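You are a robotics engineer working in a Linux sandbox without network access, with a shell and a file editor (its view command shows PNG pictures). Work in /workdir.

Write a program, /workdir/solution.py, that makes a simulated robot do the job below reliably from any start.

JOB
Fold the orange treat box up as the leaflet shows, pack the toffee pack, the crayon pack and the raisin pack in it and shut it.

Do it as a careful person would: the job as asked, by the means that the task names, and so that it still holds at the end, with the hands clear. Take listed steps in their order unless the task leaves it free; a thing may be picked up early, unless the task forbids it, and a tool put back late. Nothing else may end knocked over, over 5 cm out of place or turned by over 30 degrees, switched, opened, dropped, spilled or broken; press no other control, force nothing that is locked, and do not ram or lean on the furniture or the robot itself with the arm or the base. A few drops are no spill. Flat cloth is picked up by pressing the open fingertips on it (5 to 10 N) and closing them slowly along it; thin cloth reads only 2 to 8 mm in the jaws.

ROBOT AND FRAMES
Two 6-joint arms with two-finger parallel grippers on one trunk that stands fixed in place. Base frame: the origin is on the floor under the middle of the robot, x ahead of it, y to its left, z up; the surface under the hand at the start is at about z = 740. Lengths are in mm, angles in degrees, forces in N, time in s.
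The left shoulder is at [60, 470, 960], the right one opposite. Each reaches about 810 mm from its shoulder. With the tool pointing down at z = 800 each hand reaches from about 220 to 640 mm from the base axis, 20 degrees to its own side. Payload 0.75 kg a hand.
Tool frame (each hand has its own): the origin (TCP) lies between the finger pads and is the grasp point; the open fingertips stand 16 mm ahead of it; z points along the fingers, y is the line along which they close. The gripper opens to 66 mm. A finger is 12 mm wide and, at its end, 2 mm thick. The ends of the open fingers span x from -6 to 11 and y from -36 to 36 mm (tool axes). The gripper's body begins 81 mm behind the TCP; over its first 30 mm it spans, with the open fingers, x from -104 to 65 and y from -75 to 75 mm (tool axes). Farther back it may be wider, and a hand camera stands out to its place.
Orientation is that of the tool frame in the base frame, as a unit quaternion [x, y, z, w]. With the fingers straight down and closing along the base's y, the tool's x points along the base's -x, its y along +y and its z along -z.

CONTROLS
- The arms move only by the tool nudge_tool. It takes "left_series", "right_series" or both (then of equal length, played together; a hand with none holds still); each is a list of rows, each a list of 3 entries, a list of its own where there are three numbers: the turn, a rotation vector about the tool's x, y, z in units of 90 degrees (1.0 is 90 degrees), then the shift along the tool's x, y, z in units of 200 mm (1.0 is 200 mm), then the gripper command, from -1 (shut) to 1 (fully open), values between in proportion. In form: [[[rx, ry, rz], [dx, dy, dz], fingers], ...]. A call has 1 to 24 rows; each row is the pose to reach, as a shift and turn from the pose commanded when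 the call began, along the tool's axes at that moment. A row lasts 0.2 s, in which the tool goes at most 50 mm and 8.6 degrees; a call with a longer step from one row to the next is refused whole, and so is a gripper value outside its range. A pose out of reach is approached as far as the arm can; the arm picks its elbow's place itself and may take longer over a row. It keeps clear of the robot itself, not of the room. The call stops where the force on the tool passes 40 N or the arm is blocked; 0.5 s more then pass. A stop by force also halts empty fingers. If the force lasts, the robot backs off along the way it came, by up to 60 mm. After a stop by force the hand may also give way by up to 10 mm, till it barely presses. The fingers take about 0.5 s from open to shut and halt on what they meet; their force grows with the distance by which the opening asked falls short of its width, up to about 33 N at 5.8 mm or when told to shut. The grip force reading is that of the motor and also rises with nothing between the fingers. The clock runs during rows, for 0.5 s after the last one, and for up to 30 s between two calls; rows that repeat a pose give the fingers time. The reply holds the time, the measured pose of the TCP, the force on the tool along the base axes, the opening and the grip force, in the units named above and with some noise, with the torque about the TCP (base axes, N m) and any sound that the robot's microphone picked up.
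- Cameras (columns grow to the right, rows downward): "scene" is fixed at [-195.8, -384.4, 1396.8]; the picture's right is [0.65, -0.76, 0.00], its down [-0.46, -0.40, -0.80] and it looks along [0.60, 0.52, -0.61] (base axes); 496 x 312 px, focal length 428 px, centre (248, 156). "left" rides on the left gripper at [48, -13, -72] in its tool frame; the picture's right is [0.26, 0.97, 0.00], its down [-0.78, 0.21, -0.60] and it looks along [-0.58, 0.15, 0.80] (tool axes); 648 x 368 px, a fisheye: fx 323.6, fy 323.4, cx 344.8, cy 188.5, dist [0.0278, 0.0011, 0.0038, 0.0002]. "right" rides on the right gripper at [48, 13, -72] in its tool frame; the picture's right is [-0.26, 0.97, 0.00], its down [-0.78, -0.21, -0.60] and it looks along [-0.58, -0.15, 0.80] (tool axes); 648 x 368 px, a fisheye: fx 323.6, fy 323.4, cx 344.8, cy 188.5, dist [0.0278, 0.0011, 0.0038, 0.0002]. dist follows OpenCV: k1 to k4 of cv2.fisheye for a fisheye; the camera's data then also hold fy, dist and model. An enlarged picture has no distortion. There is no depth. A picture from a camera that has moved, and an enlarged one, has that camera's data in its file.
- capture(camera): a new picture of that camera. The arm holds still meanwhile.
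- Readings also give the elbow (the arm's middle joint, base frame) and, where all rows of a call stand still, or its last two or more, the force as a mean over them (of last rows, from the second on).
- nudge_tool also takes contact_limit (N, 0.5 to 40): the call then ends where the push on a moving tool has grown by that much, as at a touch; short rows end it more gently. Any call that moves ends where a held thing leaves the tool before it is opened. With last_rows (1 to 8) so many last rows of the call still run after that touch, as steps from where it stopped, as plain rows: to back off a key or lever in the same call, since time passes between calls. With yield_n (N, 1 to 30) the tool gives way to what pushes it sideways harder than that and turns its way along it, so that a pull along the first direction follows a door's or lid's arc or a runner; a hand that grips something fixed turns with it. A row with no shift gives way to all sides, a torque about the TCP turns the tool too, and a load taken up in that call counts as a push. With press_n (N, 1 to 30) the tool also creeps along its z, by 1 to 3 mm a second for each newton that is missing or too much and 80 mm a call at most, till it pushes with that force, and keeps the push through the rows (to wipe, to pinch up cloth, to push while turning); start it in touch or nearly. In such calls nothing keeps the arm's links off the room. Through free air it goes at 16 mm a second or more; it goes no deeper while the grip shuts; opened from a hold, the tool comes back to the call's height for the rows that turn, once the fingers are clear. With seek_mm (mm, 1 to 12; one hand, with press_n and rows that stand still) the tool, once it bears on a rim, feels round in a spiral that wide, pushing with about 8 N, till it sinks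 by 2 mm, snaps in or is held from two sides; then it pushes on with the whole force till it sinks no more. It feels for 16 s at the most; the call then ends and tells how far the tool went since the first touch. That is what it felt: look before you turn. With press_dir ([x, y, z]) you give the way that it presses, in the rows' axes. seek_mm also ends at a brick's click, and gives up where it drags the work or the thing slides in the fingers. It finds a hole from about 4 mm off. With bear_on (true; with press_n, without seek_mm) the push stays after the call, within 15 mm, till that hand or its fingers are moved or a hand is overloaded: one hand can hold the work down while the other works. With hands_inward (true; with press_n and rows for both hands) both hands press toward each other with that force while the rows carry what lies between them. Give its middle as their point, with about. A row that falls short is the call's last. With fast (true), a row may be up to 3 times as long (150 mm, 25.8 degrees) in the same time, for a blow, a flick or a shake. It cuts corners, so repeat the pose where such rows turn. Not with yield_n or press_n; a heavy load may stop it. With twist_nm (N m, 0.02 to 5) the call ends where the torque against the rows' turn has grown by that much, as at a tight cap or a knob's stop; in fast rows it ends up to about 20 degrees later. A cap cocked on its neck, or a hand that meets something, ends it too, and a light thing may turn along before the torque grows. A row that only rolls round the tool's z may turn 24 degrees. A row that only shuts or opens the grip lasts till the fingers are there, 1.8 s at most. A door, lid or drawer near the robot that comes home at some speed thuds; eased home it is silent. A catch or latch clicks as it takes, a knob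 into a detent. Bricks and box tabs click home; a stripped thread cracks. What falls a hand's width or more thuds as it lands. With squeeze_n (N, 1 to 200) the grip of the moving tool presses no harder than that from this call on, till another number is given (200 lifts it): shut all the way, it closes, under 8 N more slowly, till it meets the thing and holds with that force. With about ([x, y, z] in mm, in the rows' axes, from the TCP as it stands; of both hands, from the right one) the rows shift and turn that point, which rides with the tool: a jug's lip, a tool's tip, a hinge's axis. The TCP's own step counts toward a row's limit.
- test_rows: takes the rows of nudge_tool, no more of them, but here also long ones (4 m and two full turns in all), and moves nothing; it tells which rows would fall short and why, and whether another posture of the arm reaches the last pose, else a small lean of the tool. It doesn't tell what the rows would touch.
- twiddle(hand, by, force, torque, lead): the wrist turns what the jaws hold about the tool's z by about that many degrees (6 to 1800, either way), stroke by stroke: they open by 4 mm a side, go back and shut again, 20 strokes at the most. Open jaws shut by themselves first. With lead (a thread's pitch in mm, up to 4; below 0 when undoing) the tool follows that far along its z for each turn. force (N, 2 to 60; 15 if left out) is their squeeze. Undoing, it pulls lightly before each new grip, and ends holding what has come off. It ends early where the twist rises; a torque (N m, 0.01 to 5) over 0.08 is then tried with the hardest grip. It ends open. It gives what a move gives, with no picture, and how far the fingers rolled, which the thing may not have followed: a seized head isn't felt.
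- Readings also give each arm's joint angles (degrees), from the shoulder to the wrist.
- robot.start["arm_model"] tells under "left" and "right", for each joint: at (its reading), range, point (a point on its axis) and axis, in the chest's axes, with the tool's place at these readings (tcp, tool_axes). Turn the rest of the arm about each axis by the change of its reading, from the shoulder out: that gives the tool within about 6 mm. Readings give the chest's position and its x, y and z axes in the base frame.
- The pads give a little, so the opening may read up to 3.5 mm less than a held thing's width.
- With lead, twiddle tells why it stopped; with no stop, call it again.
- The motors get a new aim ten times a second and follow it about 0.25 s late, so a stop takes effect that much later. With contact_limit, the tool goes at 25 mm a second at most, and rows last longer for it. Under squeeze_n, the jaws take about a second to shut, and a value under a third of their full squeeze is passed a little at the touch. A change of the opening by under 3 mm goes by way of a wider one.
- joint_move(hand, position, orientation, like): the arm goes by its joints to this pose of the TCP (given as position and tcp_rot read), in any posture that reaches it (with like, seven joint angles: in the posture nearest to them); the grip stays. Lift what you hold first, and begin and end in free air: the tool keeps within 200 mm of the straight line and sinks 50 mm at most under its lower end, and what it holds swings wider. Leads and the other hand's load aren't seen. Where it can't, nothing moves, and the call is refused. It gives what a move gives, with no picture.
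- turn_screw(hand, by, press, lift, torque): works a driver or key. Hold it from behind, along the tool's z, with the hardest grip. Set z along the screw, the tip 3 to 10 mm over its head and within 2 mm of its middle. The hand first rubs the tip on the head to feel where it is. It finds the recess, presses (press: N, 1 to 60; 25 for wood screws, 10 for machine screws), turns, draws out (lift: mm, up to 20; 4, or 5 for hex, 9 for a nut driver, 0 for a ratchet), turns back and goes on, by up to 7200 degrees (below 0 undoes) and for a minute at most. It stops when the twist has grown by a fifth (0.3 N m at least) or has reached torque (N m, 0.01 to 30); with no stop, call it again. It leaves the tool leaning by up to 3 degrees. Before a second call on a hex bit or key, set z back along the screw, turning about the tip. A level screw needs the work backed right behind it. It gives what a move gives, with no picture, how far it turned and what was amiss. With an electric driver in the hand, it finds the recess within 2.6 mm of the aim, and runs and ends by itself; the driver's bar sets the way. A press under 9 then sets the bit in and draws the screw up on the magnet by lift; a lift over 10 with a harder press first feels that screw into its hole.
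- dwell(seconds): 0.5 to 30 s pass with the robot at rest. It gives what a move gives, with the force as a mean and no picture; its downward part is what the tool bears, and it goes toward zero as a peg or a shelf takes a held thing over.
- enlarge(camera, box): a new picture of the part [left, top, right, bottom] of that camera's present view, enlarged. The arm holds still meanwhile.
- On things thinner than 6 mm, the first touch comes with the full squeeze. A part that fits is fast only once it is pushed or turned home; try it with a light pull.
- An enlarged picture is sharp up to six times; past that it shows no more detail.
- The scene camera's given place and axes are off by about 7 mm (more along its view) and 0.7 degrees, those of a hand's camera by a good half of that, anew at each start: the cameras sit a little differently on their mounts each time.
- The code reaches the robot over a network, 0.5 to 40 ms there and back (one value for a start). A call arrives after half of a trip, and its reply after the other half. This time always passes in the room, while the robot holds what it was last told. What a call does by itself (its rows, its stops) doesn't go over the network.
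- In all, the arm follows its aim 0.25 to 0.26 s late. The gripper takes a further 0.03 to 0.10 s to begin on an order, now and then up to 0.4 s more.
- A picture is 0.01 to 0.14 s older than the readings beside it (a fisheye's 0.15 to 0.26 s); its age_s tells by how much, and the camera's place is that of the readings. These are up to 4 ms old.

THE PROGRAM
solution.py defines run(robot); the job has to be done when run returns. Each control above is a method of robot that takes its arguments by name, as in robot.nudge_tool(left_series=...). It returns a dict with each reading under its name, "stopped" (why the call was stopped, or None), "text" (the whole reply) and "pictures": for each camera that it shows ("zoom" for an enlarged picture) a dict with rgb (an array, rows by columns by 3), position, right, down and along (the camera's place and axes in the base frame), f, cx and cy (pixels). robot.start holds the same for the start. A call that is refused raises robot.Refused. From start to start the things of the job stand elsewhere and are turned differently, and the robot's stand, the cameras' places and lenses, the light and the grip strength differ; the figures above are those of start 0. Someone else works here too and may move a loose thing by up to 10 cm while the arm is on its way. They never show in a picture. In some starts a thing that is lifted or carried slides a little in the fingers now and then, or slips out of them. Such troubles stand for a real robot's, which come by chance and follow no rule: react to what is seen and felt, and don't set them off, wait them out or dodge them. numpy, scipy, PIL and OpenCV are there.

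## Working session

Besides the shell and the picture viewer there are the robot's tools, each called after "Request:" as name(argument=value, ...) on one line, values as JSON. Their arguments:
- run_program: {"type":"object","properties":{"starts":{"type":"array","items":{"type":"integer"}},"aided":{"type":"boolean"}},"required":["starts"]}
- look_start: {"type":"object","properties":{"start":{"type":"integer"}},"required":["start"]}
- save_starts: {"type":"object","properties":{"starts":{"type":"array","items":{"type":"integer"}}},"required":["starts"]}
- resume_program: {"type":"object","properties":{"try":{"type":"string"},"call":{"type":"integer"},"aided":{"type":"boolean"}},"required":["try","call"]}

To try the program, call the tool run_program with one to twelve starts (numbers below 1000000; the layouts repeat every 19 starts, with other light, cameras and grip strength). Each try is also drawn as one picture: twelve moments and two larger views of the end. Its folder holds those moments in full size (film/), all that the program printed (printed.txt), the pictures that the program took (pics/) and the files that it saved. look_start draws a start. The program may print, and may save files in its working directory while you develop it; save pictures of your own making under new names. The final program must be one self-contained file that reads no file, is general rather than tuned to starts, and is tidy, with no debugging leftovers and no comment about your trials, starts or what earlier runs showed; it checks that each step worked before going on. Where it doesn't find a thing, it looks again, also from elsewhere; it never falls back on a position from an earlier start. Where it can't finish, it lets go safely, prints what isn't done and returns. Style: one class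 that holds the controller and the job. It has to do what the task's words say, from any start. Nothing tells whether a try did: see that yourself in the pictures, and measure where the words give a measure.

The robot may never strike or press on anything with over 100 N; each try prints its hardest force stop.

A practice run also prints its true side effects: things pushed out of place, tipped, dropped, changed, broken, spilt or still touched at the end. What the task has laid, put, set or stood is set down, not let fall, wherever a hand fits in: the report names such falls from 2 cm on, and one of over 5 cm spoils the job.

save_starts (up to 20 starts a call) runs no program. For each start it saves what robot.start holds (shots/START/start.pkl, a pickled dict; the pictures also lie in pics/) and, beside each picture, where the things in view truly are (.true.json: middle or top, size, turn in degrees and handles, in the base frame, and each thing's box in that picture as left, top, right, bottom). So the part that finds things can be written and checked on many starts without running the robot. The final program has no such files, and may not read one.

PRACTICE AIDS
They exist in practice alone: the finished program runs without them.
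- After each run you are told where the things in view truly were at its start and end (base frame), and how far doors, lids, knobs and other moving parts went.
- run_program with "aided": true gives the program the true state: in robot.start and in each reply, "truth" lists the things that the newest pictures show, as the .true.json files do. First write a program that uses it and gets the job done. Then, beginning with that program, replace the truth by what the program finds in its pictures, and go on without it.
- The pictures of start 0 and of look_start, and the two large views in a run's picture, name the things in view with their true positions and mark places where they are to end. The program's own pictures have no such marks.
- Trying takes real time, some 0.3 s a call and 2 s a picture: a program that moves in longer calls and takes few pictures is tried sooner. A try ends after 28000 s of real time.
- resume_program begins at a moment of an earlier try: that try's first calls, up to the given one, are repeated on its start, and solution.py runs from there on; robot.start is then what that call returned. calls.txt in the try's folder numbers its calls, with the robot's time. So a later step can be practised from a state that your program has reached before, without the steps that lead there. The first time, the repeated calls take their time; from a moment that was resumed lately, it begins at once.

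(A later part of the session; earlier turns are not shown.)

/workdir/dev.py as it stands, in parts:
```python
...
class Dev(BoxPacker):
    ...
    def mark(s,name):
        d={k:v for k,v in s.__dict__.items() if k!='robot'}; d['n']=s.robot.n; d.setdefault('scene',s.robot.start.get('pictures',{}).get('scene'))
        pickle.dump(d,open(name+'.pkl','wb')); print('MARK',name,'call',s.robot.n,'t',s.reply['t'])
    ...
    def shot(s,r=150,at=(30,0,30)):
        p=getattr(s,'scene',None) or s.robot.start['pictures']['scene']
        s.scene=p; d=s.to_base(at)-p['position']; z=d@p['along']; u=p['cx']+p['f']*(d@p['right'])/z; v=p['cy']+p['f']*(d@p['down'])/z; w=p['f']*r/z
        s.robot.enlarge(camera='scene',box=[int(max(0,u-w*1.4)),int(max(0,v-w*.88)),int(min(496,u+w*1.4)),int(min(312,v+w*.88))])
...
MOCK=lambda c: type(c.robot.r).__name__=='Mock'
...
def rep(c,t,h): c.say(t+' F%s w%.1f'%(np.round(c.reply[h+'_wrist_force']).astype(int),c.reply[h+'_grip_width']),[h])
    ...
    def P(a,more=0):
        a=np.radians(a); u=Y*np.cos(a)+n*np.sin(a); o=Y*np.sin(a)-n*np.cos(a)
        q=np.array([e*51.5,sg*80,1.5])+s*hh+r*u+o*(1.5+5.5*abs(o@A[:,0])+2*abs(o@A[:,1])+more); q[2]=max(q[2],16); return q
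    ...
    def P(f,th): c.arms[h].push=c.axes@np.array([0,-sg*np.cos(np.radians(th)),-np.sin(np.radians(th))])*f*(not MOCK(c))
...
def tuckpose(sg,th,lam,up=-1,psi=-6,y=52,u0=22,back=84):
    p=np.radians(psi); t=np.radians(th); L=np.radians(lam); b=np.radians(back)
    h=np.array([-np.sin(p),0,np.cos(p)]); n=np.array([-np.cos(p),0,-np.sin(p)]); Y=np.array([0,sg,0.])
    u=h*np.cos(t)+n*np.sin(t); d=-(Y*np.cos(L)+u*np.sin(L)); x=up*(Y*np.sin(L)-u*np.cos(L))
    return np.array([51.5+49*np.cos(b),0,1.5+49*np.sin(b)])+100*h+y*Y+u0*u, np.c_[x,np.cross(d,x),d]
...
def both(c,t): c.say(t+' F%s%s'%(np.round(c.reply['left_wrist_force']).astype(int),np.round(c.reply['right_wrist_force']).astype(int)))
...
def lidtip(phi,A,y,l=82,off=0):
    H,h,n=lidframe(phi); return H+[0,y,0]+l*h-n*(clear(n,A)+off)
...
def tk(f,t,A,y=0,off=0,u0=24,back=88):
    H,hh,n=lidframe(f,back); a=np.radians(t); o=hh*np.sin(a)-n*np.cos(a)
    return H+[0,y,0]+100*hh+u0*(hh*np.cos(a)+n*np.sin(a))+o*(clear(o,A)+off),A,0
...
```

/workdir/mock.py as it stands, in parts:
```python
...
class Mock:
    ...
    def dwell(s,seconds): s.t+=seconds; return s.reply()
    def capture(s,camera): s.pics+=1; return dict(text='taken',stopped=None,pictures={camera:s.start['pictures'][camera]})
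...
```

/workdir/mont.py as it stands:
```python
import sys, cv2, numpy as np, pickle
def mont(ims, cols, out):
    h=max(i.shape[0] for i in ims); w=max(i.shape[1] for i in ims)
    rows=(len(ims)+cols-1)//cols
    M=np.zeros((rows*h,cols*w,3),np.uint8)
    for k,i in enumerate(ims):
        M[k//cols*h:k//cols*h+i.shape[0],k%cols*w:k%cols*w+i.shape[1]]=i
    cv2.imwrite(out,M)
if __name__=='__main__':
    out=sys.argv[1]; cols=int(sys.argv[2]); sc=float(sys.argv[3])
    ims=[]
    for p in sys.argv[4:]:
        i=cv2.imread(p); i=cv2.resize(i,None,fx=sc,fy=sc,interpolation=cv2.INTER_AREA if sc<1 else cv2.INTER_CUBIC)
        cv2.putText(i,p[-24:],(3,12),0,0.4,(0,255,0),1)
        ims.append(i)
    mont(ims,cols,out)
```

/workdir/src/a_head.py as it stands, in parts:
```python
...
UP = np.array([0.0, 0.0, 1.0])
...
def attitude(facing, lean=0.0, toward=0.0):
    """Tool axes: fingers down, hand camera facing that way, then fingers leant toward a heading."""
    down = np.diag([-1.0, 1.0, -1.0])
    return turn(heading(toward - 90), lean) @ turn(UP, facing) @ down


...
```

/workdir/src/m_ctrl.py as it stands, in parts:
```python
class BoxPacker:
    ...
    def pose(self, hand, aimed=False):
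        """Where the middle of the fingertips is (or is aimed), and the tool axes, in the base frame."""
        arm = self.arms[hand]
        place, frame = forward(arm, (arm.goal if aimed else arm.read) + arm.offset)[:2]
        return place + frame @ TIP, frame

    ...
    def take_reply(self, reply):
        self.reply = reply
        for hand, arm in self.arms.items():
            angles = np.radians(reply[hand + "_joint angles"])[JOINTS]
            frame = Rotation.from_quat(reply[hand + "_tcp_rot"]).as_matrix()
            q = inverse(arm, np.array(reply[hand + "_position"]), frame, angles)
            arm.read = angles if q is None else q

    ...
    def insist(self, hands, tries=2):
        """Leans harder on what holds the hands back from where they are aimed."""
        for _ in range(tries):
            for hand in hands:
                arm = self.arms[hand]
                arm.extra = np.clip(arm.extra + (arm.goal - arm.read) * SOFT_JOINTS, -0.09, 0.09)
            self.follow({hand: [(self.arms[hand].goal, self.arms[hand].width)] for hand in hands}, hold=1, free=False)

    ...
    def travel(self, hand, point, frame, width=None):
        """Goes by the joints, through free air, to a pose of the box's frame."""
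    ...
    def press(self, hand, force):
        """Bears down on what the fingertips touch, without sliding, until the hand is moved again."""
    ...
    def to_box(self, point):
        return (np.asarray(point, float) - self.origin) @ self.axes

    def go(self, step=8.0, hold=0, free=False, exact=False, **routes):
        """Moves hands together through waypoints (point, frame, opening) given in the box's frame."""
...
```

Request:
resume_program(try="runs/070_start5", call=346, aided=true)

```text
start 5: the program ran to its end; ended at 675 s after 19 calls; force stops 0; side effects: crayon pack was let fall 3 cm into its place; picture: runs/071_start5/film.png
truly, at the start (base frame, mm): orange treat box middle [399.0, 89.0, 741.0], turned -88.0 degrees; toffee pack middle [337.0, -168.0, 749.0], turned -99.0 degrees; orange treat box inside top [403.0, 89.0, 743.0], turned -88.0 degrees; crayon pack middle [540.0, -110.0, 748.0], turned -93.0 degrees; raisin pack middle [519.0, -186.0, 749.0], turned -90.0 degrees; orange treat box back wall middle [475.0, 91.0, 741.0], turned to -0.0 degrees (shut 90.0, open 0.0); orange treat box front wall middle [323.0, 86.0, 741.0], turned to 0.0 degrees (shut 90.0, open 0.0); orange treat box left outer wall middle [395.0, 197.0, 741.0], turned to -0.0 degrees (shut 90.0, open 0.0); orange treat box left back ear middle [470.0, 193.0, 741.0], turned to 0.0 degrees (shut 90.0, open 0.0); orange treat box left front ear middle [321.0, 188.0, 741.0], turned to -0.0 degrees (shut 90.0, open 0.0); orange treat box left wall top middle [394.0, 224.0, 741.0], turned to -0.0 degrees (shut 90.0, open 0.0); orange treat box right outer wall middle [403.0, -19.0, 741.0], turned to -0.0 degrees (shut 90.0, open 0.0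); orange treat box left inner wall middle [393.0, 251.0, 741.0], turned to 0.0 degrees (shut 90.0, open 0.0); orange treat box right back ear middle [477.0, -11.0, 741.0], turned to 0.0 degrees (shut 90.0, open 0.0); orange treat box right front ear middle [328.0, -16.0, 741.0], turned to -0.0 degrees (shut 90.0, open 0.0); orange treat box lid middle [549.0, 94.0, 741.0], turned to -0.0 degrees (shut 90.0, open 0.0)
truly, at the end (base frame, mm): orange treat box middle [393.0, 62.0, 741.0], turned -82.0 degrees; toffee pack middle [390.0, 110.0, 752.0], turned -84.0 degrees; orange treat box inside top [397.0, 63.0, 743.0], turned -82.0 degrees; crayon pack middle [538.0, -112.0, 748.0], turned -97.0 degrees; raisin pack middle [400.0, 13.0, 752.0], turned -82.0 degrees; orange treat box tuck flap middle [351.0, 56.0, 825.0], turned to 97.6 degrees (shut 90.0, open 0.0); orange treat box lid middle [401.0, 64.0, 817.0], turned to 55.9 degrees (shut 90.0, open 0.0); orange treat box left lid wing middle [381.0, 134.0, 803.0], turned to 87.4 degrees (shut 90.0, open 0.0); orange treat box right lid wing middle [401.0, -10.0, 803.0], turned to 87.4 degrees (shut 90.0, open 0.0); orange treat box front wall middle [339.0, 55.0, 766.0], turned to 83.1 degrees (shut 90.0, open 0.0); orange treat box left wall top middle [382.0, 142.0, 791.0], turned to 80.1 degrees (shut 90.0, open 0.0); orange treat box right wall top middle [404.0, -17.0, 791.0], turned to 86.6 degrees (shut 90.0, open 0.0); orange treat box left front ear middle [350.0, 137.0, 767.0], turned to 89.4 degrees (shut 90.0, open 0.0); orange treat box left inner wall middle [382.0, 138.0, 768.0], turned to 98.9 degrees (shut 90.0, open 0.0); orange treat box right front ear middle [372.0, -21.0, 767.0],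 turned to 89.5 degrees (shut 90.0, open 0.0); orange treat box left outer wall middle [381.0, 145.0, 766.0], turned to 89.5 degrees (shut 90.0, open 0.0)
truly, parts that move: orange treat box back wall turns from 90 (shut) to 0 (open) degrees: -0 at the start, -0 to 91.6 on the way, 91.6 at the end; orange treat box front wall turns from 90 (shut) to 0 (open) degrees: 0 at the start, 0 to 83.6 on the way, 83.1 at the end; orange treat box left outer wall turns from 90 (shut) to 0 (open) degrees: -0 at the start, -0 to 89.5 on the way, 89.5 at the end; orange treat box left back ear turns from 90 (shut) to 0 (open) degrees: 0 at the start, 0 to 0 on the way, 0 at the end; orange treat box left front ear turns from 90 (shut) to 0 (open) degrees: -0 at the start, -0 to 89.4 on the way, 89.4 at the end; orange treat box left wall top turns from 90 (shut) to 0 (open) degrees: -0 at the start, -0 to 80.1 on the way, 80.1 at the end; orange treat box right outer wall turns from 90 (shut) to 0 (open) degrees: -0 at the start, -0 to 89.4 on the way, 89.4 at the end; orange treat box left inner wall turns from 90 (shut) to 0 (open) degrees: 0 at the start, 0 to 99 on the way, 98.9 at the end
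353 on F[ 0 -1  3] w18.2 L[  2.9   7.8 133.4] e[-1.6 -2.2  1.6] box[ 2. -1.  1.] 0 t0 F=83 B=92 LID=28 TK=99 lfe=89 lo=90 lt=80 li=99 rt=87 lw=84 rw=84
354 phi 40 F[ 5 -5  0] w17.9 L[-10.7  10.6 123.6] e[2.1 0.6 3.5] box[0. 1. 1.] 0 t0 F=83 B=92 LID=36 TK=98 lfe=89 lo=90 lt=80 li=99 rt=87 lw=85 rw=84
355 phi 52 F[ 4 -4  1] w17.9 L[-25.7   9.2 110.1] e[ 1.6 -0.8  5. ] box[-2.  0.  1.] 1 t0 F=83 B=92 LID=47 TK=98 lfe=89 lo=90 lt=80 li=99 rt=87 lw=87 rw=87
356 phi 62 F[ 1 -1  4] w17.9 L[-36.2   9.1  94.1] e[ 0.5 -0.9  3.7] box[-3.  0.  1.] 1 t0 F=83 B=92 LID=60 TK=98 lfe=89 lo=90 lt=80 li=99 rt=87 lw=88 rw=88
357 phi 70 F[2 0 4] w17.9 L[-41.3   8.5  80.7] e[ 1.2 -1.5  3. ] box[-3.  0.  1.] 1 t0 F=83 LID=70 TK=98 lfe=89 rfe=90 lo=90 lt=80 li=99 rt=87 lw=88 rw=88
358 phi 78 F[ 0 -1  3] w17.9 L[-45.1   8.6  66.9] e[ 1.2 -1.4  2.6] box[-3.  0.  1.] 1 t0 F=83 LID=79 TK=98 lfe=89 rfe=90 lo=90 lt=80 li=99 rt=87 lw=88 rw=88
MARK in call 358 t 654.8
359 open F[ 4 -4  0] w56.0 L[-55.3   7.9  72.9] e[ 3.  -2.1  4.6] box[-6.  1.  1.] 1 t0 F=83 LID=73 TK=98 lfe=89 rfe=90 lo=90 lt=80 li=99 rt=87 lw=88 rw=88
360 home F[ 0 -2  4] w56.0 L[-55.1   8.1  53.3] e[-0.1 -1.9  3.3] box[-5.  2.  1.] 1 t0 F=83 LID=89 TK=98 lfe=89 rfe=90 lo=90 lt=80 li=99 rt=87 lw=89 rw=89
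361 pressed F[-2  2 10] w55.7 L[-54.4   7.9  49.8] e[ 0.6 -2.1  5.8] box[-5.  3.  1.] 1 t0 F=83 LID=91 TK=98 lfe=89 rfe=90 lo=90 lt=80 li=99 rt=87 lw=89 rw=89
MARK home call 361 t 659.9
363 off F[ 0  0 -1] w56.0 L[-52.    9.9 132.2] e[ 3.  -0.1  2.2] box[-8.  4.  1.] 1 t0 F=83 LID=56 TK=98 lfe=89 rfe=90 lo=90 lt=80 li=99 rt=87 lw=87 rw=87
364 later F[ 1 -1  0] w56.0 L[-51.    8.4 136.1] e[ 4.  -1.6  6.1] box[-8.  4.  1.] 1 t0 F=83 LID=56 TK=98 lfe=89 rfe=90 lo=90 lt=80 li=99 rt=87 lw=87 rw=87
```

```bash
cd /workdir; ./sh 44 | sed 's/ l[ti]=[0-9]*//g; s/ r[ti]=[0-9]*//g'; ls $(./last)/pics
```

```text
353 on F[ 0 -1  3] w18.2 L[  2.9   7.8 133.4] e[-1.6 -2.2  1.6] box[ 2. -1.  1.] 0 t0 F=83 B=92 LID=28 TK=99 lw=84 rw=84
354 phi 40 F[ 5 -5  0] w17.9 L[-10.7  10.6 123.6] e[2.1 0.6 3.5] box[0. 1. 1.] 0 t0 F=83 B=92 LID=36 TK=98 lw=85 rw=84
355 phi 52 F[ 4 -4  1] w17.9 L[-25.7   9.2 110.1] e[ 1.6 -0.8  5. ] box[-2.  0.  1.] 1 t0 F=83 B=92 LID=47 TK=98 lw=87 rw=87
356 phi 62 F[ 1 -1  4] w17.9 L[-36.2   9.1  94.1] e[ 0.5 -0.9  3.7] box[-3.  0.  1.] 1 t0 F=83 B=92 LID=60 TK=98 lw=88 rw=88
357 phi 70 F[2 0 4] w17.9 L[-41.3   8.5  80.7] e[ 1.2 -1.5  3. ] box[-3.  0.  1.] 1 t0 F=83 LID=70 TK=98 rfe=90 lw=88 rw=88
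358 phi 78 F[ 0 -1  3] w17.9 L[-45.1   8.6  66.9] e[ 1.2 -1.4  2.6] box[-3.  0.  1.] 1 t0 F=83 LID=79 TK=98 rfe=90 lw=88 rw=88
MARK in call 358 t 654.8
359 open F[ 4 -4  0] w56.0 L[-55.3   7.9  72.9] e[ 3.  -2.1  4.6] box[-6.  1.  1.] 1 t0 F=83 LID=73 TK=98 rfe=90 lw=88 rw=88
360 home F[ 0 -2  4] w56.0 L[-55.1   8.1  53.3] e[-0.1 -1.9  3.3] box[-5.  2.  1.] 1 t0 F=83 LID=89 TK=98 rfe=90 lw=89 rw=89
361 pressed F[-2  2 10] w55.7 L[-54.4   7.9  49.8] e[ 0.6 -2.1  5.8] box[-5.  3.  1.] 1 t0 F=83 LID=91 TK=98 rfe=90 lw=89 rw=89
MARK home call 361 t 659.9
363 off F[ 0  0 -1] w56.0 L[-52.    9.9 132.2] e[ 3.  -0.1  2.2] box[-8.  4.  1.] 1 t0 F=83 LID=56 TK=98 rfe=90 lw=87 rw=87
364 later F[ 1 -1  0] w56.0 L[-51.    8.4 136.1] e[ 4.  -1.6  6.1] box[-8.  4.  1.] 1 t0 F=83 LID=56 TK=98 rfe=90 lw=87 rw=87
413_zoom.json
413_zoom.png
417_zoom.json
417_zoom.png
```

```bash
cd /workdir; cat >> dev.py <<'EOF'
def enter(c,f0=61,top=102,end=71):
    S=lambda f,t,lam:tuckpose(1,t,lam,y=55,psi=f,back=84)
    A=attitude(0,35,90); P=lambda f,off=0,l=45:(lidtip(f,A,-10,l=l,off=off),A,0)
    c.travel('right',P(f0,30)[0]+[0,-60,10],A,0); c.go(step=15,exact=True,right=[P(f0,12)])
    c.arms['left'].push=0*UP; c.go(step=4,hold=1,right=[P(f0,-1)],left=[S(f0,55,6)]); c.press('right',3); both(c,'steady')
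    for lo,hi in ((60,80),(85,top)):
        c.go(step=10,hold=1,left=[S(f0,t,np.interp(t,(55,90),(6,-9))) for t in list(range(lo,hi,5))+[hi]]); both(c,'tuck %d'%hi)
    for f in (66,end):
        c.go(step=4,hold=1,left=[S(f,top,-9)],right=[P(f,-4)]); both(c,'phi %d'%f)
    c.mark('entered'); c.shot(90,(-20,20,50))
    p,B=S(end,top-10,-9); c.go(step=8,hold=2,left=[(p,B,0),(p,B,7)]); both(c,'open')
    c.go(step=6,hold=1,left=[(p-B[:,2]*25,B,7),(p-B[:,2]*50+[0,0,20],B,7)]); both(c,'out')
    c.go(step=4,hold=1,right=[P(80,-3),P(90,-3)]); c.press('right',8); both(c,'home'); c.mark('home')
    c.go(step=10,hold=3,right=[P(90,8),P(90,70)]); both(c,'off'); c.take_reply(c.robot.dwell(seconds=15)); both(c,'later')
EOF
cat > ex/e45.py <<'EOF'
def run(robot):
    c=Dev(robot,state='/workdir/runs/070_start5/low.pkl'); tb=(lambda:None) if MOCK(c) else c.true_box
    enter(c); c.shot(90,(0,0,50))
EOF
./b ex/e45.py; python3 mock.py 5 | grep -v '^[0-9]'
```

```text
MARK entered call 321 t 16.4
MARK home call 326 t 23.6
mock ok t=42 calls=15 pics=2
left [  19.   39.  122.   97.   75. -162.] [  31.   48.  129.  121.   90. -108.]
right [43. 20. 63. 31. 24. 23.] [ 50.  52. 116.  77.  49.  63.]
```

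Request:
resume_program(try="runs/070_start5", call=311, aided=true)

```text
start 5: the program ran to its end; ended at 612 s after 18 calls; force stops 0; side effects: treat box flap is still touched; picture: runs/072_start5/film.png
truly, at the start (base frame, mm): orange treat box middle [399.0, 89.0, 741.0], turned -88.0 degrees; toffee pack middle [337.0, -168.0, 749.0], turned -99.0 degrees; orange treat box inside top [403.0, 89.0, 743.0], turned -88.0 degrees; crayon pack middle [540.0, -110.0, 748.0], turned -93.0 degrees; raisin pack middle [519.0, -186.0, 749.0], turned -90.0 degrees; orange treat box back wall middle [475.0, 91.0, 741.0], turned to -0.0 degrees (shut 90.0, open 0.0); orange treat box front wall middle [323.0, 86.0, 741.0], turned to 0.0 degrees (shut 90.0, open 0.0); orange treat box left outer wall middle [395.0, 197.0, 741.0], turned to -0.0 degrees (shut 90.0, open 0.0); orange treat box left back ear middle [470.0, 193.0, 741.0], turned to 0.0 degrees (shut 90.0, open 0.0); orange treat box left front ear middle [321.0, 188.0, 741.0], turned to -0.0 degrees (shut 90.0, open 0.0); orange treat box left wall top middle [394.0, 224.0, 741.0], turned to -0.0 degrees (shut 90.0, open 0.0); orange treat box right outer wall middle [403.0, -19.0, 741.0], turned to -0.0 degrees (shut 90.0, open 0.0); orange treat box left inner wall middle [393.0, 251.0, 741.0], turned to 0.0 degrees (shut 90.0, open 0.0); orange treat box right back ear middle [477.0, -11.0, 741.0], turned to 0.0 degrees (shut 90.0, open 0.0); orange treat box right front ear middle [328.0, -16.0, 741.0], turned to -0.0 degrees (shut 90.0, open 0.0); orange treat box lid middle [549.0, 94.0, 741.0], turned to -0.0 degrees (shut 90.0, open 0.0)
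truly, at the end (base frame, mm): orange treat box middle [390.0, 107.0, 753.0], turned -103.0 degrees; toffee pack middle [400.0, 147.0, 764.0], turned -103.0 degrees; orange treat box inside top [393.0, 106.0, 755.0], turned -103.0 degrees; crayon pack middle [538.0, -112.0, 748.0], turned -97.0 degrees; raisin pack middle [375.0, 59.0, 763.0], turned -104.0 degrees; orange treat box left lid wing middle [392.0, 181.0, 820.0], turned to 87.2 degrees (shut 90.0, open 0.0); orange treat box left wall top middle [398.0, 187.0, 802.0], turned to 81.3 degrees (shut 90.0, open 0.0); orange treat box tuck flap middle [330.0, 121.0, 840.0], turned to 84.6 degrees (shut 90.0, open 0.0); orange treat box lid middle [384.0, 108.0, 835.0], turned to 48.4 degrees (shut 90.0, open 0.0); orange treat box right lid wing middle [358.0, 39.0, 819.0], turned to 87.2 degrees (shut 90.0, open 0.0); orange treat box left front ear middle [376.0, 193.0, 769.0], turned to 89.4 degrees (shut 90.0, open 0.0); orange treat box left inner wall middle [402.0, 182.0, 779.0], turned to 97.8 degrees (shut 90.0, open 0.0); orange treat box left outer wall middle [404.0, 189.0, 777.0], turned to 89.5 degrees (shut 90.0, open 0.0); orange treat box right wall top middle [361.0, 31.0, 801.0], turned to 86.6 degrees (shut 90.0, open 0.0); orange treat box front wall middle [336.0, 120.0, 765.0], turned to 90.3 degrees (shut 90.0, open 0.0); orange treat box right back ear middle [393.0, 23.0, 781.0], turned to 89.4 degrees (shut 90.0, open 0.0)
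truly, parts that move: orange treat box back wall turns from 90 (shut) to 0 (open) degrees: -0 at the start, -0 to 91.6 on the way, 91.6 at the end; orange treat box front wall turns from 90 (shut) to 0 (open) degrees: 0 at the start, 0 to 90.4 on the way, 90.3 at the end; orange treat box left outer wall turns from 90 (shut) to 0 (open) degrees: -0 at the start, -0 to 89.5 on the way, 89.5 at the end; orange treat box left back ear turns from 90 (shut) to 0 (open) degrees: 0 at the start, 0 to 0 on the way, 0 at the end; orange treat box left front ear turns from 90 (shut) to 0 (open) degrees: -0 at the start, -0 to 89.4 on the way, 89.4 at the end; orange treat box left wall top turns from 90 (shut) to 0 (open) degrees: -0 at the start, -0 to 81.3 on the way, 81.3 at the end; orange treat box right outer wall turns from 90 (shut) to 0 (open) degrees: -0 at the start, -0 to 89.4 on the way, 89.4 at the end; orange treat box left inner wall turns from 90 (shut) to 0 (open) degrees: 0 at the start, 0 to 99 on the way, 97.8 at the end
317 steady F[-2 -1  1][1 4 6] L[-49.1  52.   89.6] e[ 1.5 -3.   0.6] R[ 19.4 -10.   76.3] e[-0.4 -1.  -1.5] box[ 7. -4.  1.] -4 t0 B=92 LID=59 TK=54 lfe=89 lo=90 lt=80 li=99 rt=87 ri=92 lw=88 rw=88 F~83
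318 tuck 80 F[-2  1  1][0 0 8] L[-42.4  53.2  81.6] e[ 2.2 -1.8 -0. ] R[ 21.5 -12.7  75.5] e[ 1.7 -3.6 -2.3] box[ 8. -3.  5.] -7 t2 B=92 LID=62 TK=75 lfe=89 lo=90 lt=80 li=99 rt=87 ri=92 lw=88 rw=88 F~83
319 tuck 102 F[3 2 0][ 0 -2  8] L[-37.2  52.9  77.6] e[ 0.  -2.1 -0.1] R[ 20.7 -12.3  75.9] e[ 0.9 -3.3 -1.9] box[ 8. -0.  8.] -6 t5 F=87 B=92 LID=65 TK=92 lfe=89 lo=90 lt=80 li=99 rt=87 lw=88 rw=88
320 phi 66 F[1 4 3][1 1 6] L[-38.3  53.6  72.1] e[ 1.  -1.4  2.7] R[20.  -9.3 75.3] e[4.2 0.7 6. ] box[ 9. -1.  8.] -6 t4 F=89 B=92 LID=66 TK=93 lfe=89 lo=90 lt=80 li=99 rt=87 lw=88 rw=88
321 phi 71 F[1 4 3][ 1 -1  7] L[-39.6  54.9  63.3] e[ 1.  -0.1  2.3] R[18.  -8.3 72.6] e[3.8 1.7 7.3] box[ 9. -4.  5.] -6 t4 F=90 B=92 LID=67 TK=94 lfe=89 lo=90 lt=80 li=99 rt=87 lw=89 rw=88
MARK entered call 321 t 585.4
323 open F[-3  3  3][2 1 6] L[-44.1  52.4  64.4] e[ 0.3 -2.6  2.7] R[18.6 -9.5 69.6] e[4.4 0.5 4.4] box[ 7. -6.  1.] -8 t0 F=90 B=91 LID=67 TK=77 lfe=89 lo=90 lt=81 li=98 rt=87 lw=88 rw=88
324 out F[ 3 -3 -5][0 1 3] L[-42.9 101.5  92.3] e[-0.8 -2.9  3.1] R[12.8 -6.4 68. ] e[-1.4  3.6  2.8] box[-13.  41.   3.] -15 t1 B=92 LID=51 TK=91 lfe=89 rbe=89 lt=81 ro=89 rt=87 ri=92 lw=87 rw=87 F~90
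326 home F[ 2 -3 -6][ 3  3 11] L[-42.5 102.4  92.4] e[-0.4 -2.   3.1] R[ 19.6 -11.1  61.2] e[ 2.9 -5.9 -3.4] box[-14.  41.   2.] -15 t1 B=92 LID=50 TK=92 lfe=89 rbe=89 lt=81 ro=89 rt=87 ri=92 lw=87 rw=87 F~90
MARK home call 326 t 593.1
327 off F[ 1  0 -3][ 0  0 -1] L[-42.7 102.7  93.4] e[-0.7 -1.7  4.2] R[ 11.  -10.1 121.4] e[-0.6 -0.1 -1.5] box[-9. 38.  5.] -16 t4 F=90 LID=48 TK=92 lfe=89 rbe=89 lo=90 lt=81 li=98 rt=87 lw=87 rw=87 B~96
328 later F[-1  0 -3][1 2 0] L[-42.7 103.1  94.9] e[-0.6 -1.3  5.7] R[ 11.4  -7.9 128.8] e[-0.2  2.1  6. ] box[ 6. 36. 13.] -15 t12 F=90 LID=48 TK=85 lfe=89 rbe=89 lo=90 lt=81 li=98 rt=87 lw=87 rw=87 B~104
```

```bash
cd /workdir; ./sh 44 | sed 's/ l[ti]=[0-9]*//g; s/ r[ti]=[0-9]*//g'; rm -f v/a.png; python3 mont.py v/a.png 2 0.8 $(./last)/pics/*zoom.png
```

```text
317 steady F[-2 -1  1][1 4 6] L[-49.1  52.   89.6] e[ 1.5 -3.   0.6] R[ 19.4 -10.   76.3] e[-0.4 -1.  -1.5] box[ 7. -4.  1.] -4 t0 B=92 LID=59 TK=54 lw=88 rw=88 F~83
318 tuck 80 F[-2  1  1][0 0 8] L[-42.4  53.2  81.6] e[ 2.2 -1.8 -0. ] R[ 21.5 -12.7  75.5] e[ 1.7 -3.6 -2.3] box[ 8. -3.  5.] -7 t2 B=92 LID=62 TK=75 lw=88 rw=88 F~83
319 tuck 102 F[3 2 0][ 0 -2  8] L[-37.2  52.9  77.6] e[ 0.  -2.1 -0.1] R[ 20.7 -12.3  75.9] e[ 0.9 -3.3 -1.9] box[ 8. -0.  8.] -6 t5 F=87 B=92 LID=65 TK=92 lw=88 rw=88
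320 phi 66 F[1 4 3][1 1 6] L[-38.3  53.6  72.1] e[ 1.  -1.4  2.7] R[20.  -9.3 75.3] e[4.2 0.7 6. ] box[ 9. -1.  8.] -6 t4 F=89 B=92 LID=66 TK=93 lw=88 rw=88
321 phi 71 F[1 4 3][ 1 -1  7] L[-39.6  54.9  63.3] e[ 1.  -0.1  2.3] R[18.  -8.3 72.6] e[3.8 1.7 7.3] box[ 9. -4.  5.] -6 t4 F=90 B=92 LID=67 TK=94 lw=89 rw=88
MARK entered call 321 t 585.4
323 open F[-3  3  3][2 1 6] L[-44.1  52.4  64.4] e[ 0.3 -2.6  2.7] R[18.6 -9.5 69.6] e[4.4 0.5 4.4] box[ 7. -6.  1.] -8 t0 F=90 B=91 LID=67 TK=77 lw=88 rw=88
324 out F[ 3 -3 -5][0 1 3] L[-42.9 101.5  92.3] e[-0.8 -2.9  3.1] R[12.8 -6.4 68. ] e[-1.4  3.6  2.8] box[-13.  41.   3.] -15 t1 B=92 LID=51 TK=91 lw=87 rw=87 F~90
326 home F[ 2 -3 -6][ 3  3 11] L[-42.5 102.4  92.4] e[-0.4 -2.   3.1] R[ 19.6 -11.1  61.2] e[ 2.9 -5.9 -3.4] box[-14.  41.   2.] -15 t1 B=92 LID=50 TK=92 lw=87 rw=87 F~90
MARK home call 326 t 593.1
327 off F[ 1  0 -3][ 0  0 -1] L[-42.7 102.7  93.4] e[-0.7 -1.7  4.2] R[ 11.  -10.1 121.4] e[-0.6 -0.1 -1.5] box[-9. 38.  5.] -16 t4 F=90 LID=48 TK=92 lw=87 rw=87 B~96
328 later F[-1  0 -3][1 2 0] L[-42.7 103.1  94.9] e[-0.6 -1.3  5.7] R[ 11.4  -7.9 128.8] e[-0.2  2.1  6. ] box[ 6. 36. 13.] -15 t12 F=90 LID=48 TK=85 lw=87 rw=87 B~104
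```

```bash
cd /workdir; sed -i 's/-0.09, 0.09)/-0.14, 0.14)/' src/m_ctrl.py; cat >> dev.py <<'EOF'
def shut5(c,top=114,y=-15):
    h='right'; G=lambda *r,**k:c.go(**k,**{h:list(r)})
    T=lambda f,t,off=0:tk(f,t,attitude(90,np.interp(f+t,(100,165),(36,50)),0),y,off,back=92)
    for f,t in ((55,58),(55,72),(56,86),(57,100),(58,top),(58,top),(64,top),(70,top-3),(75,top-8)):
        G(T(f,t),step=4,hold=1); both(c,'%d %d'%(f,t)); c.insist([h],1); rep(c,'   ins',h)
    c.mark('entered'); c.robot.capture(camera='right'); c.arms[h].extra*=.5; G(T(75,104),hold=1); c.arms[h].extra*=0
    G(T(75,104,6),(T(75,104,14)[0]+[0,0,30],attitude(90,35,0)),step=6,hold=2); both(c,'let go')
    p=c.to_box(c.pose('left')[0]); c.go(step=15,left=[(p+[4,0,6],),(p+[10,0,70],),(p+[0,150,110],)]); both(c,'left off')
    A=attitude(90,30,30); P=lambda f,off=0:(lidtip(f,A,0,l=85,off=off),A)
    G((P(70,15)[0]+[-25,0,0],),P(72,12),step=12,exact=True); G(P(78),P(86),P(93),step=4,hold=1); both(c,'home'); c.press(h,10); both(c,'pressed'); c.mark('home')
    G(P(90,8),P(90,70),step=10,hold=3); both(c,'off'); c.take_reply(c.robot.dwell(seconds=20)); both(c,'later')
EOF
cat > ex/e46.py <<'EOF'
def run(robot):
    c=Dev(robot,state='/workdir/runs/070_start5/stop.pkl'); tb=(lambda:None) if MOCK(c) else c.true_box
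    shut5(c); c.shot(90,(0,0,50))
EOF
./b ex/e46.py; python3 mock.py 5 | grep -v '^[0-9]'
```

```text
MARK entered call 348 t 18.4
MARK home call 358 t 34.5
mock ok t=58 calls=28 pics=2
left [34. 32. 38. -6. 68. 32.] [46. 63. 80. -6. 83. 45.]
right [ 65.  42.  51. -58.  42.  -9.] [ 78.  55.  69. -23.  69.  21.]
```

Request:
resume_program(try="runs/070_start5", call=330, aided=true)

```text
start 5: the program ran to its end; ended at 664 s after 31 calls; force stops 0; side effects: none; picture: runs/073_start5/film.png
truly, at the start (base frame, mm): orange treat box middle [399.0, 89.0, 741.0], turned -88.0 degrees; toffee pack middle [337.0, -168.0, 749.0], turned -99.0 degrees; orange treat box inside top [403.0, 89.0, 743.0], turned -88.0 degrees; crayon pack middle [540.0, -110.0, 748.0], turned -93.0 degrees; raisin pack middle [519.0, -186.0, 749.0], turned -90.0 degrees; orange treat box back wall middle [475.0, 91.0, 741.0], turned to -0.0 degrees (shut 90.0, open 0.0); orange treat box front wall middle [323.0, 86.0, 741.0], turned to 0.0 degrees (shut 90.0, open 0.0); orange treat box left outer wall middle [395.0, 197.0, 741.0], turned to -0.0 degrees (shut 90.0, open 0.0); orange treat box left back ear middle [470.0, 193.0, 741.0], turned to 0.0 degrees (shut 90.0, open 0.0); orange treat box left front ear middle [321.0, 188.0, 741.0], turned to -0.0 degrees (shut 90.0, open 0.0); orange treat box left wall top middle [394.0, 224.0, 741.0], turned to -0.0 degrees (shut 90.0, open 0.0); orange treat box right outer wall middle [403.0, -19.0, 741.0], turned to -0.0 degrees (shut 90.0, open 0.0); orange treat box left inner wall middle [393.0, 251.0, 741.0], turned to 0.0 degrees (shut 90.0, open 0.0); orange treat box right back ear middle [477.0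, -11.0, 741.0], turned to 0.0 degrees (shut 90.0, open 0.0); orange treat box right front ear middle [328.0, -16.0, 741.0], turned to -0.0 degrees (shut 90.0, open 0.0); orange treat box lid middle [549.0, 94.0, 741.0], turned to -0.0 degrees (shut 90.0, open 0.0)
truly, at the end (base frame, mm): orange treat box middle [443.0, 83.0, 741.0], turned -88.0 degrees; toffee pack middle [444.0, 128.0, 752.0], turned -89.0 degrees; orange treat box inside top [447.0, 83.0, 743.0], turned -88.0 degrees; crayon pack middle [538.0, -112.0, 748.0], turned -97.0 degrees; raisin pack middle [443.0, 35.0, 752.0], turned -89.0 degrees; orange treat box tuck flap middle [410.0, 82.0, 868.0], turned to 54.3 degrees (shut 90.0, open 0.0); orange treat box left lid wing middle [445.0, 157.0, 820.0], turned to 84.9 degrees (shut 90.0, open 0.0); orange treat box left wall top middle [440.0, 163.0, 791.0], turned to 80.1 degrees (shut 90.0, open 0.0); orange treat box lid middle [462.0, 84.0, 830.0], turned to 36.8 degrees (shut 90.0, open 0.0); orange treat box left outer wall middle [440.0, 167.0, 766.0], turned to 89.5 degrees (shut 90.0, open 0.0); orange treat box front wall middle [388.0, 82.0, 766.0], turned to 83.2 degrees (shut 90.0, open 0.0); orange treat box left inner wall middle [440.0, 160.0, 768.0], turned to 98.9 degrees (shut 90.0, open 0.0); orange treat box right lid wing middle [450.0, 10.0, 820.0], turned to 84.5 degrees (shut 90.0, open 0.0); orange treat box left front ear middle [408.0, 162.0, 767.0], turned to 89.4 degrees (shut 90.0, open 0.0); orange treat box right wall top middle [445.0, 3.0, 791.0], turned to 86.6 degrees (shut 90.0, open 0.0); orange treat box right front ear middle [413.0, 2.0, 767.0], turned to 89.5 degrees (shut 90.0, open 0.0)
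truly, parts that move: orange treat box back wall turns from 90 (shut) to 0 (open) degrees: -0 at the start, -0 to 91.6 on the way, 91.6 at the end; orange treat box front wall turns from 90 (shut) to 0 (open) degrees: 0 at the start, 0 to 83.2 on the way, 83.2 at the end; orange treat box left outer wall turns from 90 (shut) to 0 (open) degrees: -0 at the start, -0 to 89.5 on the way, 89.5 at the end; orange treat box left back ear turns from 90 (shut) to 0 (open) degrees: 0 at the start, 0 to 0 on the way, 0 at the end; orange treat box left front ear turns from 90 (shut) to 0 (open) degrees: -0 at the start, -0 to 89.4 on the way, 89.4 at the end; orange treat box left wall top turns from 90 (shut) to 0 (open) degrees: -0 at the start, -0 to 80.1 on the way, 80.1 at the end; orange treat box right outer wall turns from 90 (shut) to 0 (open) degrees: -0 at the start, -0 to 89.4 on the way, 89.4 at the end; orange treat box left inner wall turns from 90 (shut) to 0 (open) degrees: 0 at the start, 0 to 98.9 on the way, 98.9 at the end
 t0 F=83 B=92 LID=55 TK=91 rfe=90 li=99 ro=89 rt=87 ri=92 lw=87 rw=87
342    ins F[-4 -2  4] w0.0 R[-42.2 -12.9  84.1] e[-1.3  2.1  4.1] box[5. 1. 1.] 1 t0 F=83 B=92 LID=55 TK=91 rfe=90 li=99 ro=89 rt=87 ri=92 lw=87 rw=87
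343 64 114 F[-1 -2 19][-3  2  4] L[71.2  0.2  1.1] e[-0.1  0.2 -0.4] R[-44.5 -12.8  75.6] e[-0.8  2.2  5.2] box[5. 1. 1.] 1 t0 F=83 B=92 LID=60 TK=92 rfe=90 li=99 ro=89 rt=87 ri=92 lw=88 rw=88
344    ins F[-4  2  4] w0.0 R[-44.1 -12.9  74.4] e[-0.4  2.1  3.9] box[5. 1. 1.] 1 t0 F=83 B=92 LID=61 TK=93 rfe=90 li=99 ro=89 rt=87 ri=92 lw=88 rw=88
345 70 111 F[ 0 -1 17][-5 -1  6] L[71.2  0.2  1.1] e[-0.1  0.2 -0.4] R[-45.5 -13.4  67.2] e[1.1 1.6 6.5] box[5. 1. 1.] 1 t0 F=83 B=92 LID=65 TK=94 rfe=90 li=99 ro=89 rt=87 ri=92 lw=88 rw=88
346    ins F[-3 -1  6] w0.0 R[-45.5 -13.3  67. ] e[1.1 1.7 6.4] box[5. 1. 1.] 1 t0 F=83 B=92 LID=65 TK=94 rfe=90 li=99 ro=89 rt=87 ri=92 lw=88 rw=88
347 75 106 F[-1 -2 18][-5 -2  7] L[71.2  0.2  1.1] e[-0.1  0.2 -0.4] R[-47.9 -12.2  61.4] e[1.3 2.8 9.1] box[5. 1. 1.] 1 t0 F=83 B=92 LID=65 TK=93 lfe=89 rfe=90 li=99 rt=87 ri=92 lw=88 rw=88
348    ins F[-3  1  4] w0.0 R[-49.  -11.7  58.9] e[0.2 3.3 6.6] box[5. 1. 1.] 1 t0 F=83 B=92 LID=65 TK=93 lfe=89 rfe=90 li=99 rt=87 ri=92 lw=88 rw=88
MARK entered call 348 t 624.0
351 let go F[-2  0 18][ 0  1 -2] L[71.1  0.2  1.1] e[-0.2  0.2 -0.4] R[-63.2 -14.7  83.4] e[0.8 0.3 0.7] box[5. 1. 1.] 1 t0 F=83 B=92 LID=55 TK=66 rfe=90 lo=90 li=99 ro=89 rt=87 ri=92 rw=87
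352 left off F[ 4 -3  0][ 0  2 -1] L[ 73.6 149.9 114.2] e[ 2.5 -0.3  3.1] R[-62.7 -14.   85.8] e[1.3 1.  3.1] box[5. 1. 1.] 1 t0 F=83 LID=54 TK=66 lfe=89 rfe=90 lt=80 ro=89 rt=87 ri=92 lw=87 rw=87
357 home F[ 3 -2 -1][0 1 0] L[ 73.2 150.9 114.9] e[2.  0.7 3.8] R[-27.9   0.7  52. ] e[0.6 0.7 2.5] box[50. 15.  1.] 2 t0 F=83 LID=37 TK=54 lfe=89 rfe=90 lo=90 lt=80 ro=89 rt=87 ri=92 lw=85 rw=84
358 pressed F[ 1 -1  0][0 1 1] L[ 73.2 151.1 115. ] e[2.1 0.9 3.9] R[-39.8 -11.3  29.1] e[-11.9 -12.  -22.9] box[50. 15.  1.] 2 t0 F=83 TK=54 lfe=89 rfe=90 lo=90 lt=80 li=99 ro=89 rt=87 ri=92 lw=85 rw=84 LID~128
MARK home call 358 t 640.6
359 off F[ 2 -2  1][ 0  1 -2] L[ 73.5 151.1 115.6] e[2.4 1.  4.5] R[-29.2  -1.8 122.1] e[-0.8 -1.8 -1.8] box[50. 15.  1.] 2 t0 F=83 LID=37 TK=54 lfe=89 rfe=90 lo=90 lt=80 li=99 rt=87 ri=92 lw=85 rw=84
360 later F[1 0 0][-1  0 -1] L[ 74.7 151.3 119.2] e[3.5 1.2 8.1] R[-29.2  -0.2 130.6] e[-0.8 -0.2  6.6] box[50. 15.  1.] 2 t0 F=83 LID=37 TK=54 lfe=89 rfe=90 lo=90 lt=80 li=99 rt=87 ri=92 lw=85 rw=84
```

```bash
cd /workdir; ./sh 44 | sed 's/ l[ti]=[0-9]*//g; s/ r[ti]=[0-9]*//g; s/ [lr][fb]e=90//g; s/L\[[^]]*\] e\[[^]]*\]//'; rm -f v/a.png; python3 mont.py v/a.png 2 0.8 $(./last)/pics/*.png
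```

```text
331 55 58 F[ 0 -2 19][1 2 2]  R[-53.9 -15.6 101.9] e[ 1.1 -0.6  1.5] box[0. 0. 1.] 0 t0 F=83 B=92 LID=53 TK=53 rw=87
332    ins F[ 0 -2  2] w0.0 R[-54.1 -15.6 101.8] e[ 0.9 -0.6  1.4] box[0. 0. 1.] 0 t0 F=83 B=92 LID=53 TK=53 rw=87
333 55 72 F[ 0 -2 18][-2 -2  2]  R[-54.  -12.9  97.8] e[-1.7  2.1  3.1] box[1. 1. 1.] 0 t0 F=83 B=92 LID=54 TK=58 rw=87
334    ins F[-3 -6  2] w0.0 R[-51.8 -14.7  96.9] e[0.5 0.3 2.2] box[4. 1. 1.] 1 t0 F=83 B=92 LID=54 TK=58 rw=87
335 56 86 F[-1 -2 18][-1  1  3]  R[-49.7 -14.   92.9] e[-0.5  1.   4.4] box[5. 1. 1.] 1 t0 F=83 B=92 LID=55 TK=64 rw=87
336    ins F[-2 -2  3] w0.0 R[-49.  -14.1  91.3] e[0.2 0.9 2.8] box[5. 1. 1.] 1 t0 F=83 B=92 LID=56 TK=68 rw=87
337 57 100 F[ 0 -2 18][-2 -2  4]  R[-45.7 -13.1  87. ] e[-0.2  1.9  3.3] box[5. 1. 1.] 0 t0 F=83 B=92 LID=56 TK=80 lw=87 rw=87
338    ins F[-2  2  3] w0.0 R[-45.7 -13.2  86.9] e[-0.2  1.8  3.2] box[5. 1. 1.] 0 t0 F=83 B=92 LID=56 TK=80 lw=87 rw=87
339 58 114 F[ 0 -1 18][-5 -4  3]  R[-41.8 -12.8  85.3] e[-0.9  2.2  5.3] box[5. 1. 1.] 1 t0 F=83 B=92 LID=55 TK=90 lw=87 rw=87
340    ins F[-5 -4  4] w0.0 R[-41.7 -12.8  84.8] e[-0.8  2.2  4.8] box[5. 1. 1.] 1 t0 F=83 B=92 LID=55 TK=91 lw=87 rw=87
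341 58 114 F[ 0 -1 18][-5 -4  5]  R[-41.9 -12.8  84.6] e[-1.   2.2  4.6] box[5. 1. 1.] 1 t0 F=83 B=92 LID=55 TK=91 lw=87 rw=87
342    ins F[-4 -2  4] w0.0 R[-42.2 -12.9  84.1] e[-1.3  2.1  4.1] box[5. 1. 1.] 1 t0 F=83 B=92 LID=55 TK=91 lw=87 rw=87
343 64 114 F[-1 -2 19][-3  2  4]  R[-44.5 -12.8  75.6] e[-0.8  2.2  5.2] box[5. 1. 1.] 1 t0 F=83 B=92 LID=60 TK=92 lw=88 rw=88
344    ins F[-4  2  4] w0.0 R[-44.1 -12.9  74.4] e[-0.4  2.1  3.9] box[5. 1. 1.] 1 t0 F=83 B=92 LID=61 TK=93 lw=88 rw=88
345 70 111 F[ 0 -1 17][-5 -1  6]  R[-45.5 -13.4  67.2] e[1.1 1.6 6.5] box[5. 1. 1.] 1 t0 F=83 B=92 LID=65 TK=94 lw=88 rw=88
346    ins F[-3 -1  6] w0.0 R[-45.5 -13.3  67. ] e[1.1 1.7 6.4] box[5. 1. 1.] 1 t0 F=83 B=92 LID=65 TK=94 lw=88 rw=88
347 75 106 F[-1 -2 18][-5 -2  7]  R[-47.9 -12.2  61.4] e[1.3 2.8 9.1] box[5. 1. 1.] 1 t0 F=83 B=92 LID=65 TK=93 lw=88 rw=88
348    ins F[-3  1  4] w0.0 R[-49.  -11.7  58.9] e[0.2 3.3 6.6] box[5. 1. 1.] 1 t0 F=83 B=92 LID=65 TK=93 lw=88 rw=88
MARK entered call 348 t 624.0
351 let go F[-2  0 18][ 0  1 -2]  R[-63.2 -14.7  83.4] e[0.8 0.3 0.7] box[5. 1. 1.] 1 t0 F=83 B=92 LID=55 TK=66 rw=87
352 left off F[ 4 -3  0][ 0  2 -1]  R[-62.7 -14.   85.8] e[1.3 1.  3.1] box[5. 1. 1.] 1 t0 F=83 LID=54 TK=66 lw=87 rw=87
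357 home F[ 3 -2 -1][0 1 0]  R[-27.9   0.7  52. ] e[0.6 0.7 2.5] box[50. 15.  1.] 2 t0 F=83 LID=37 TK=54 lw=85 rw=84
358 pressed F[ 1 -1  0][0 1 1]  R[-39.8 -11.3  29.1] e[-11.9 -12.  -22.9] box[50. 15.  1.] 2 t0 F=83 TK=54 lw=85 rw=84 LID~128
MARK home call 358 t 640.6
359 off F[ 2 -2  1][ 0  1 -2]  R[-29.2  -1.8 122.1] e[-0.8 -1.8 -1.8] box[50. 15.  1.] 2 t0 F=83 LID=37 TK=54 lw=85 rw=84
360 later F[1 0 0][-1  0 -1]  R[-29.2  -0.2 130.6] e[-0.8 -0.2  6.6] box[50. 15.  1.] 2 t0 F=83 LID=37 TK=54 lw=85 rw=84
```

View /workdir/v/a.png

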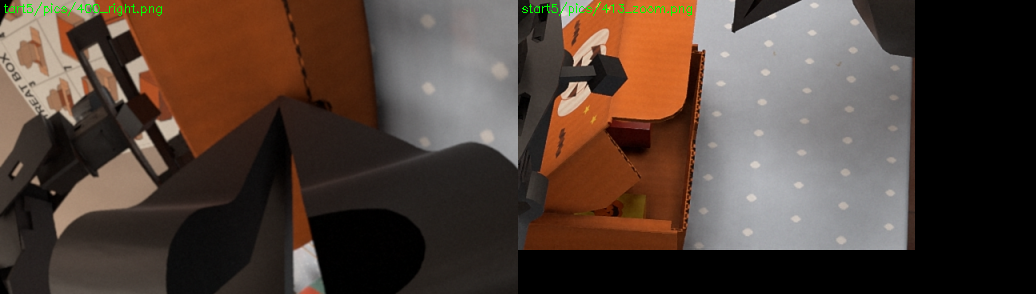

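```bash
cd /workdir; cat > ex/e47.py <<'EOF'
def run(robot):
    c=Dev(robot,state='/workdir/runs/073_start5/entered.pkl'); tb=(lambda:None) if MOCK(c) else c.true_box
    h='right'; G=lambda *r,**k:c.go(**k,**{h:list(r)})
    p=c.to_box(c.pose(h,True)[0])
    for k in (2.5,5,7.5,10,12.5):
        G((p+[k,0,k*.5],),step=2,hold=1); c.insist([h],1); rep(c,'back %.1f'%k,h)
    c.mark('in'); c.arms[h].extra*=.5; G((p+[4,0,8],),hold=1); c.arms[h].extra*=0
    G((p+[-8,0,12],),(p+[-14,0,45],attitude(90,35,0)),step=6,hold=2); both(c,'let go')
    p=c.to_box(c.pose('left')[0]); c.go(step=15,left=[(p+[4,0,6],),(p+[10,0,70],),(p+[0,150,110],)]); both(c,'left off'); tb(); c.take_reply(c.robot.dwell(seconds=5)); both(c,'wait')
    A=attitude(90,30,30); P=lambda f,off=0:(lidtip(f,A,0,l=85,off=off),A)
    G(P(66,15),step=12,exact=True); G(P(70),P(78),P(86),P(93),step=4,hold=1); both(c,'home'); c.press(h,10); both(c,'pressed'); c.mark('home')
    G(P(90,8),P(90,70),step=10,hold=3); both(c,'off'); c.take_reply(c.robot.dwell(seconds=20)); both(c,'later'); c.shot(90,(0,0,50))
EOF
./b ex/e47.py; python3 mock.py 5 | grep -v '^[0-9]'
```

```text
MARK in call 358 t 10.0
MARK home call 368 t 31.9
mock ok t=55 calls=20 pics=1
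left [34. 32. 38. -6. 68. 32.] [46. 63. 80. -6. 83. 45.]
right [ 65.  42.  61. -58.  42. -10.] [ 78.  55.  69. -23.  66.  20.]
```

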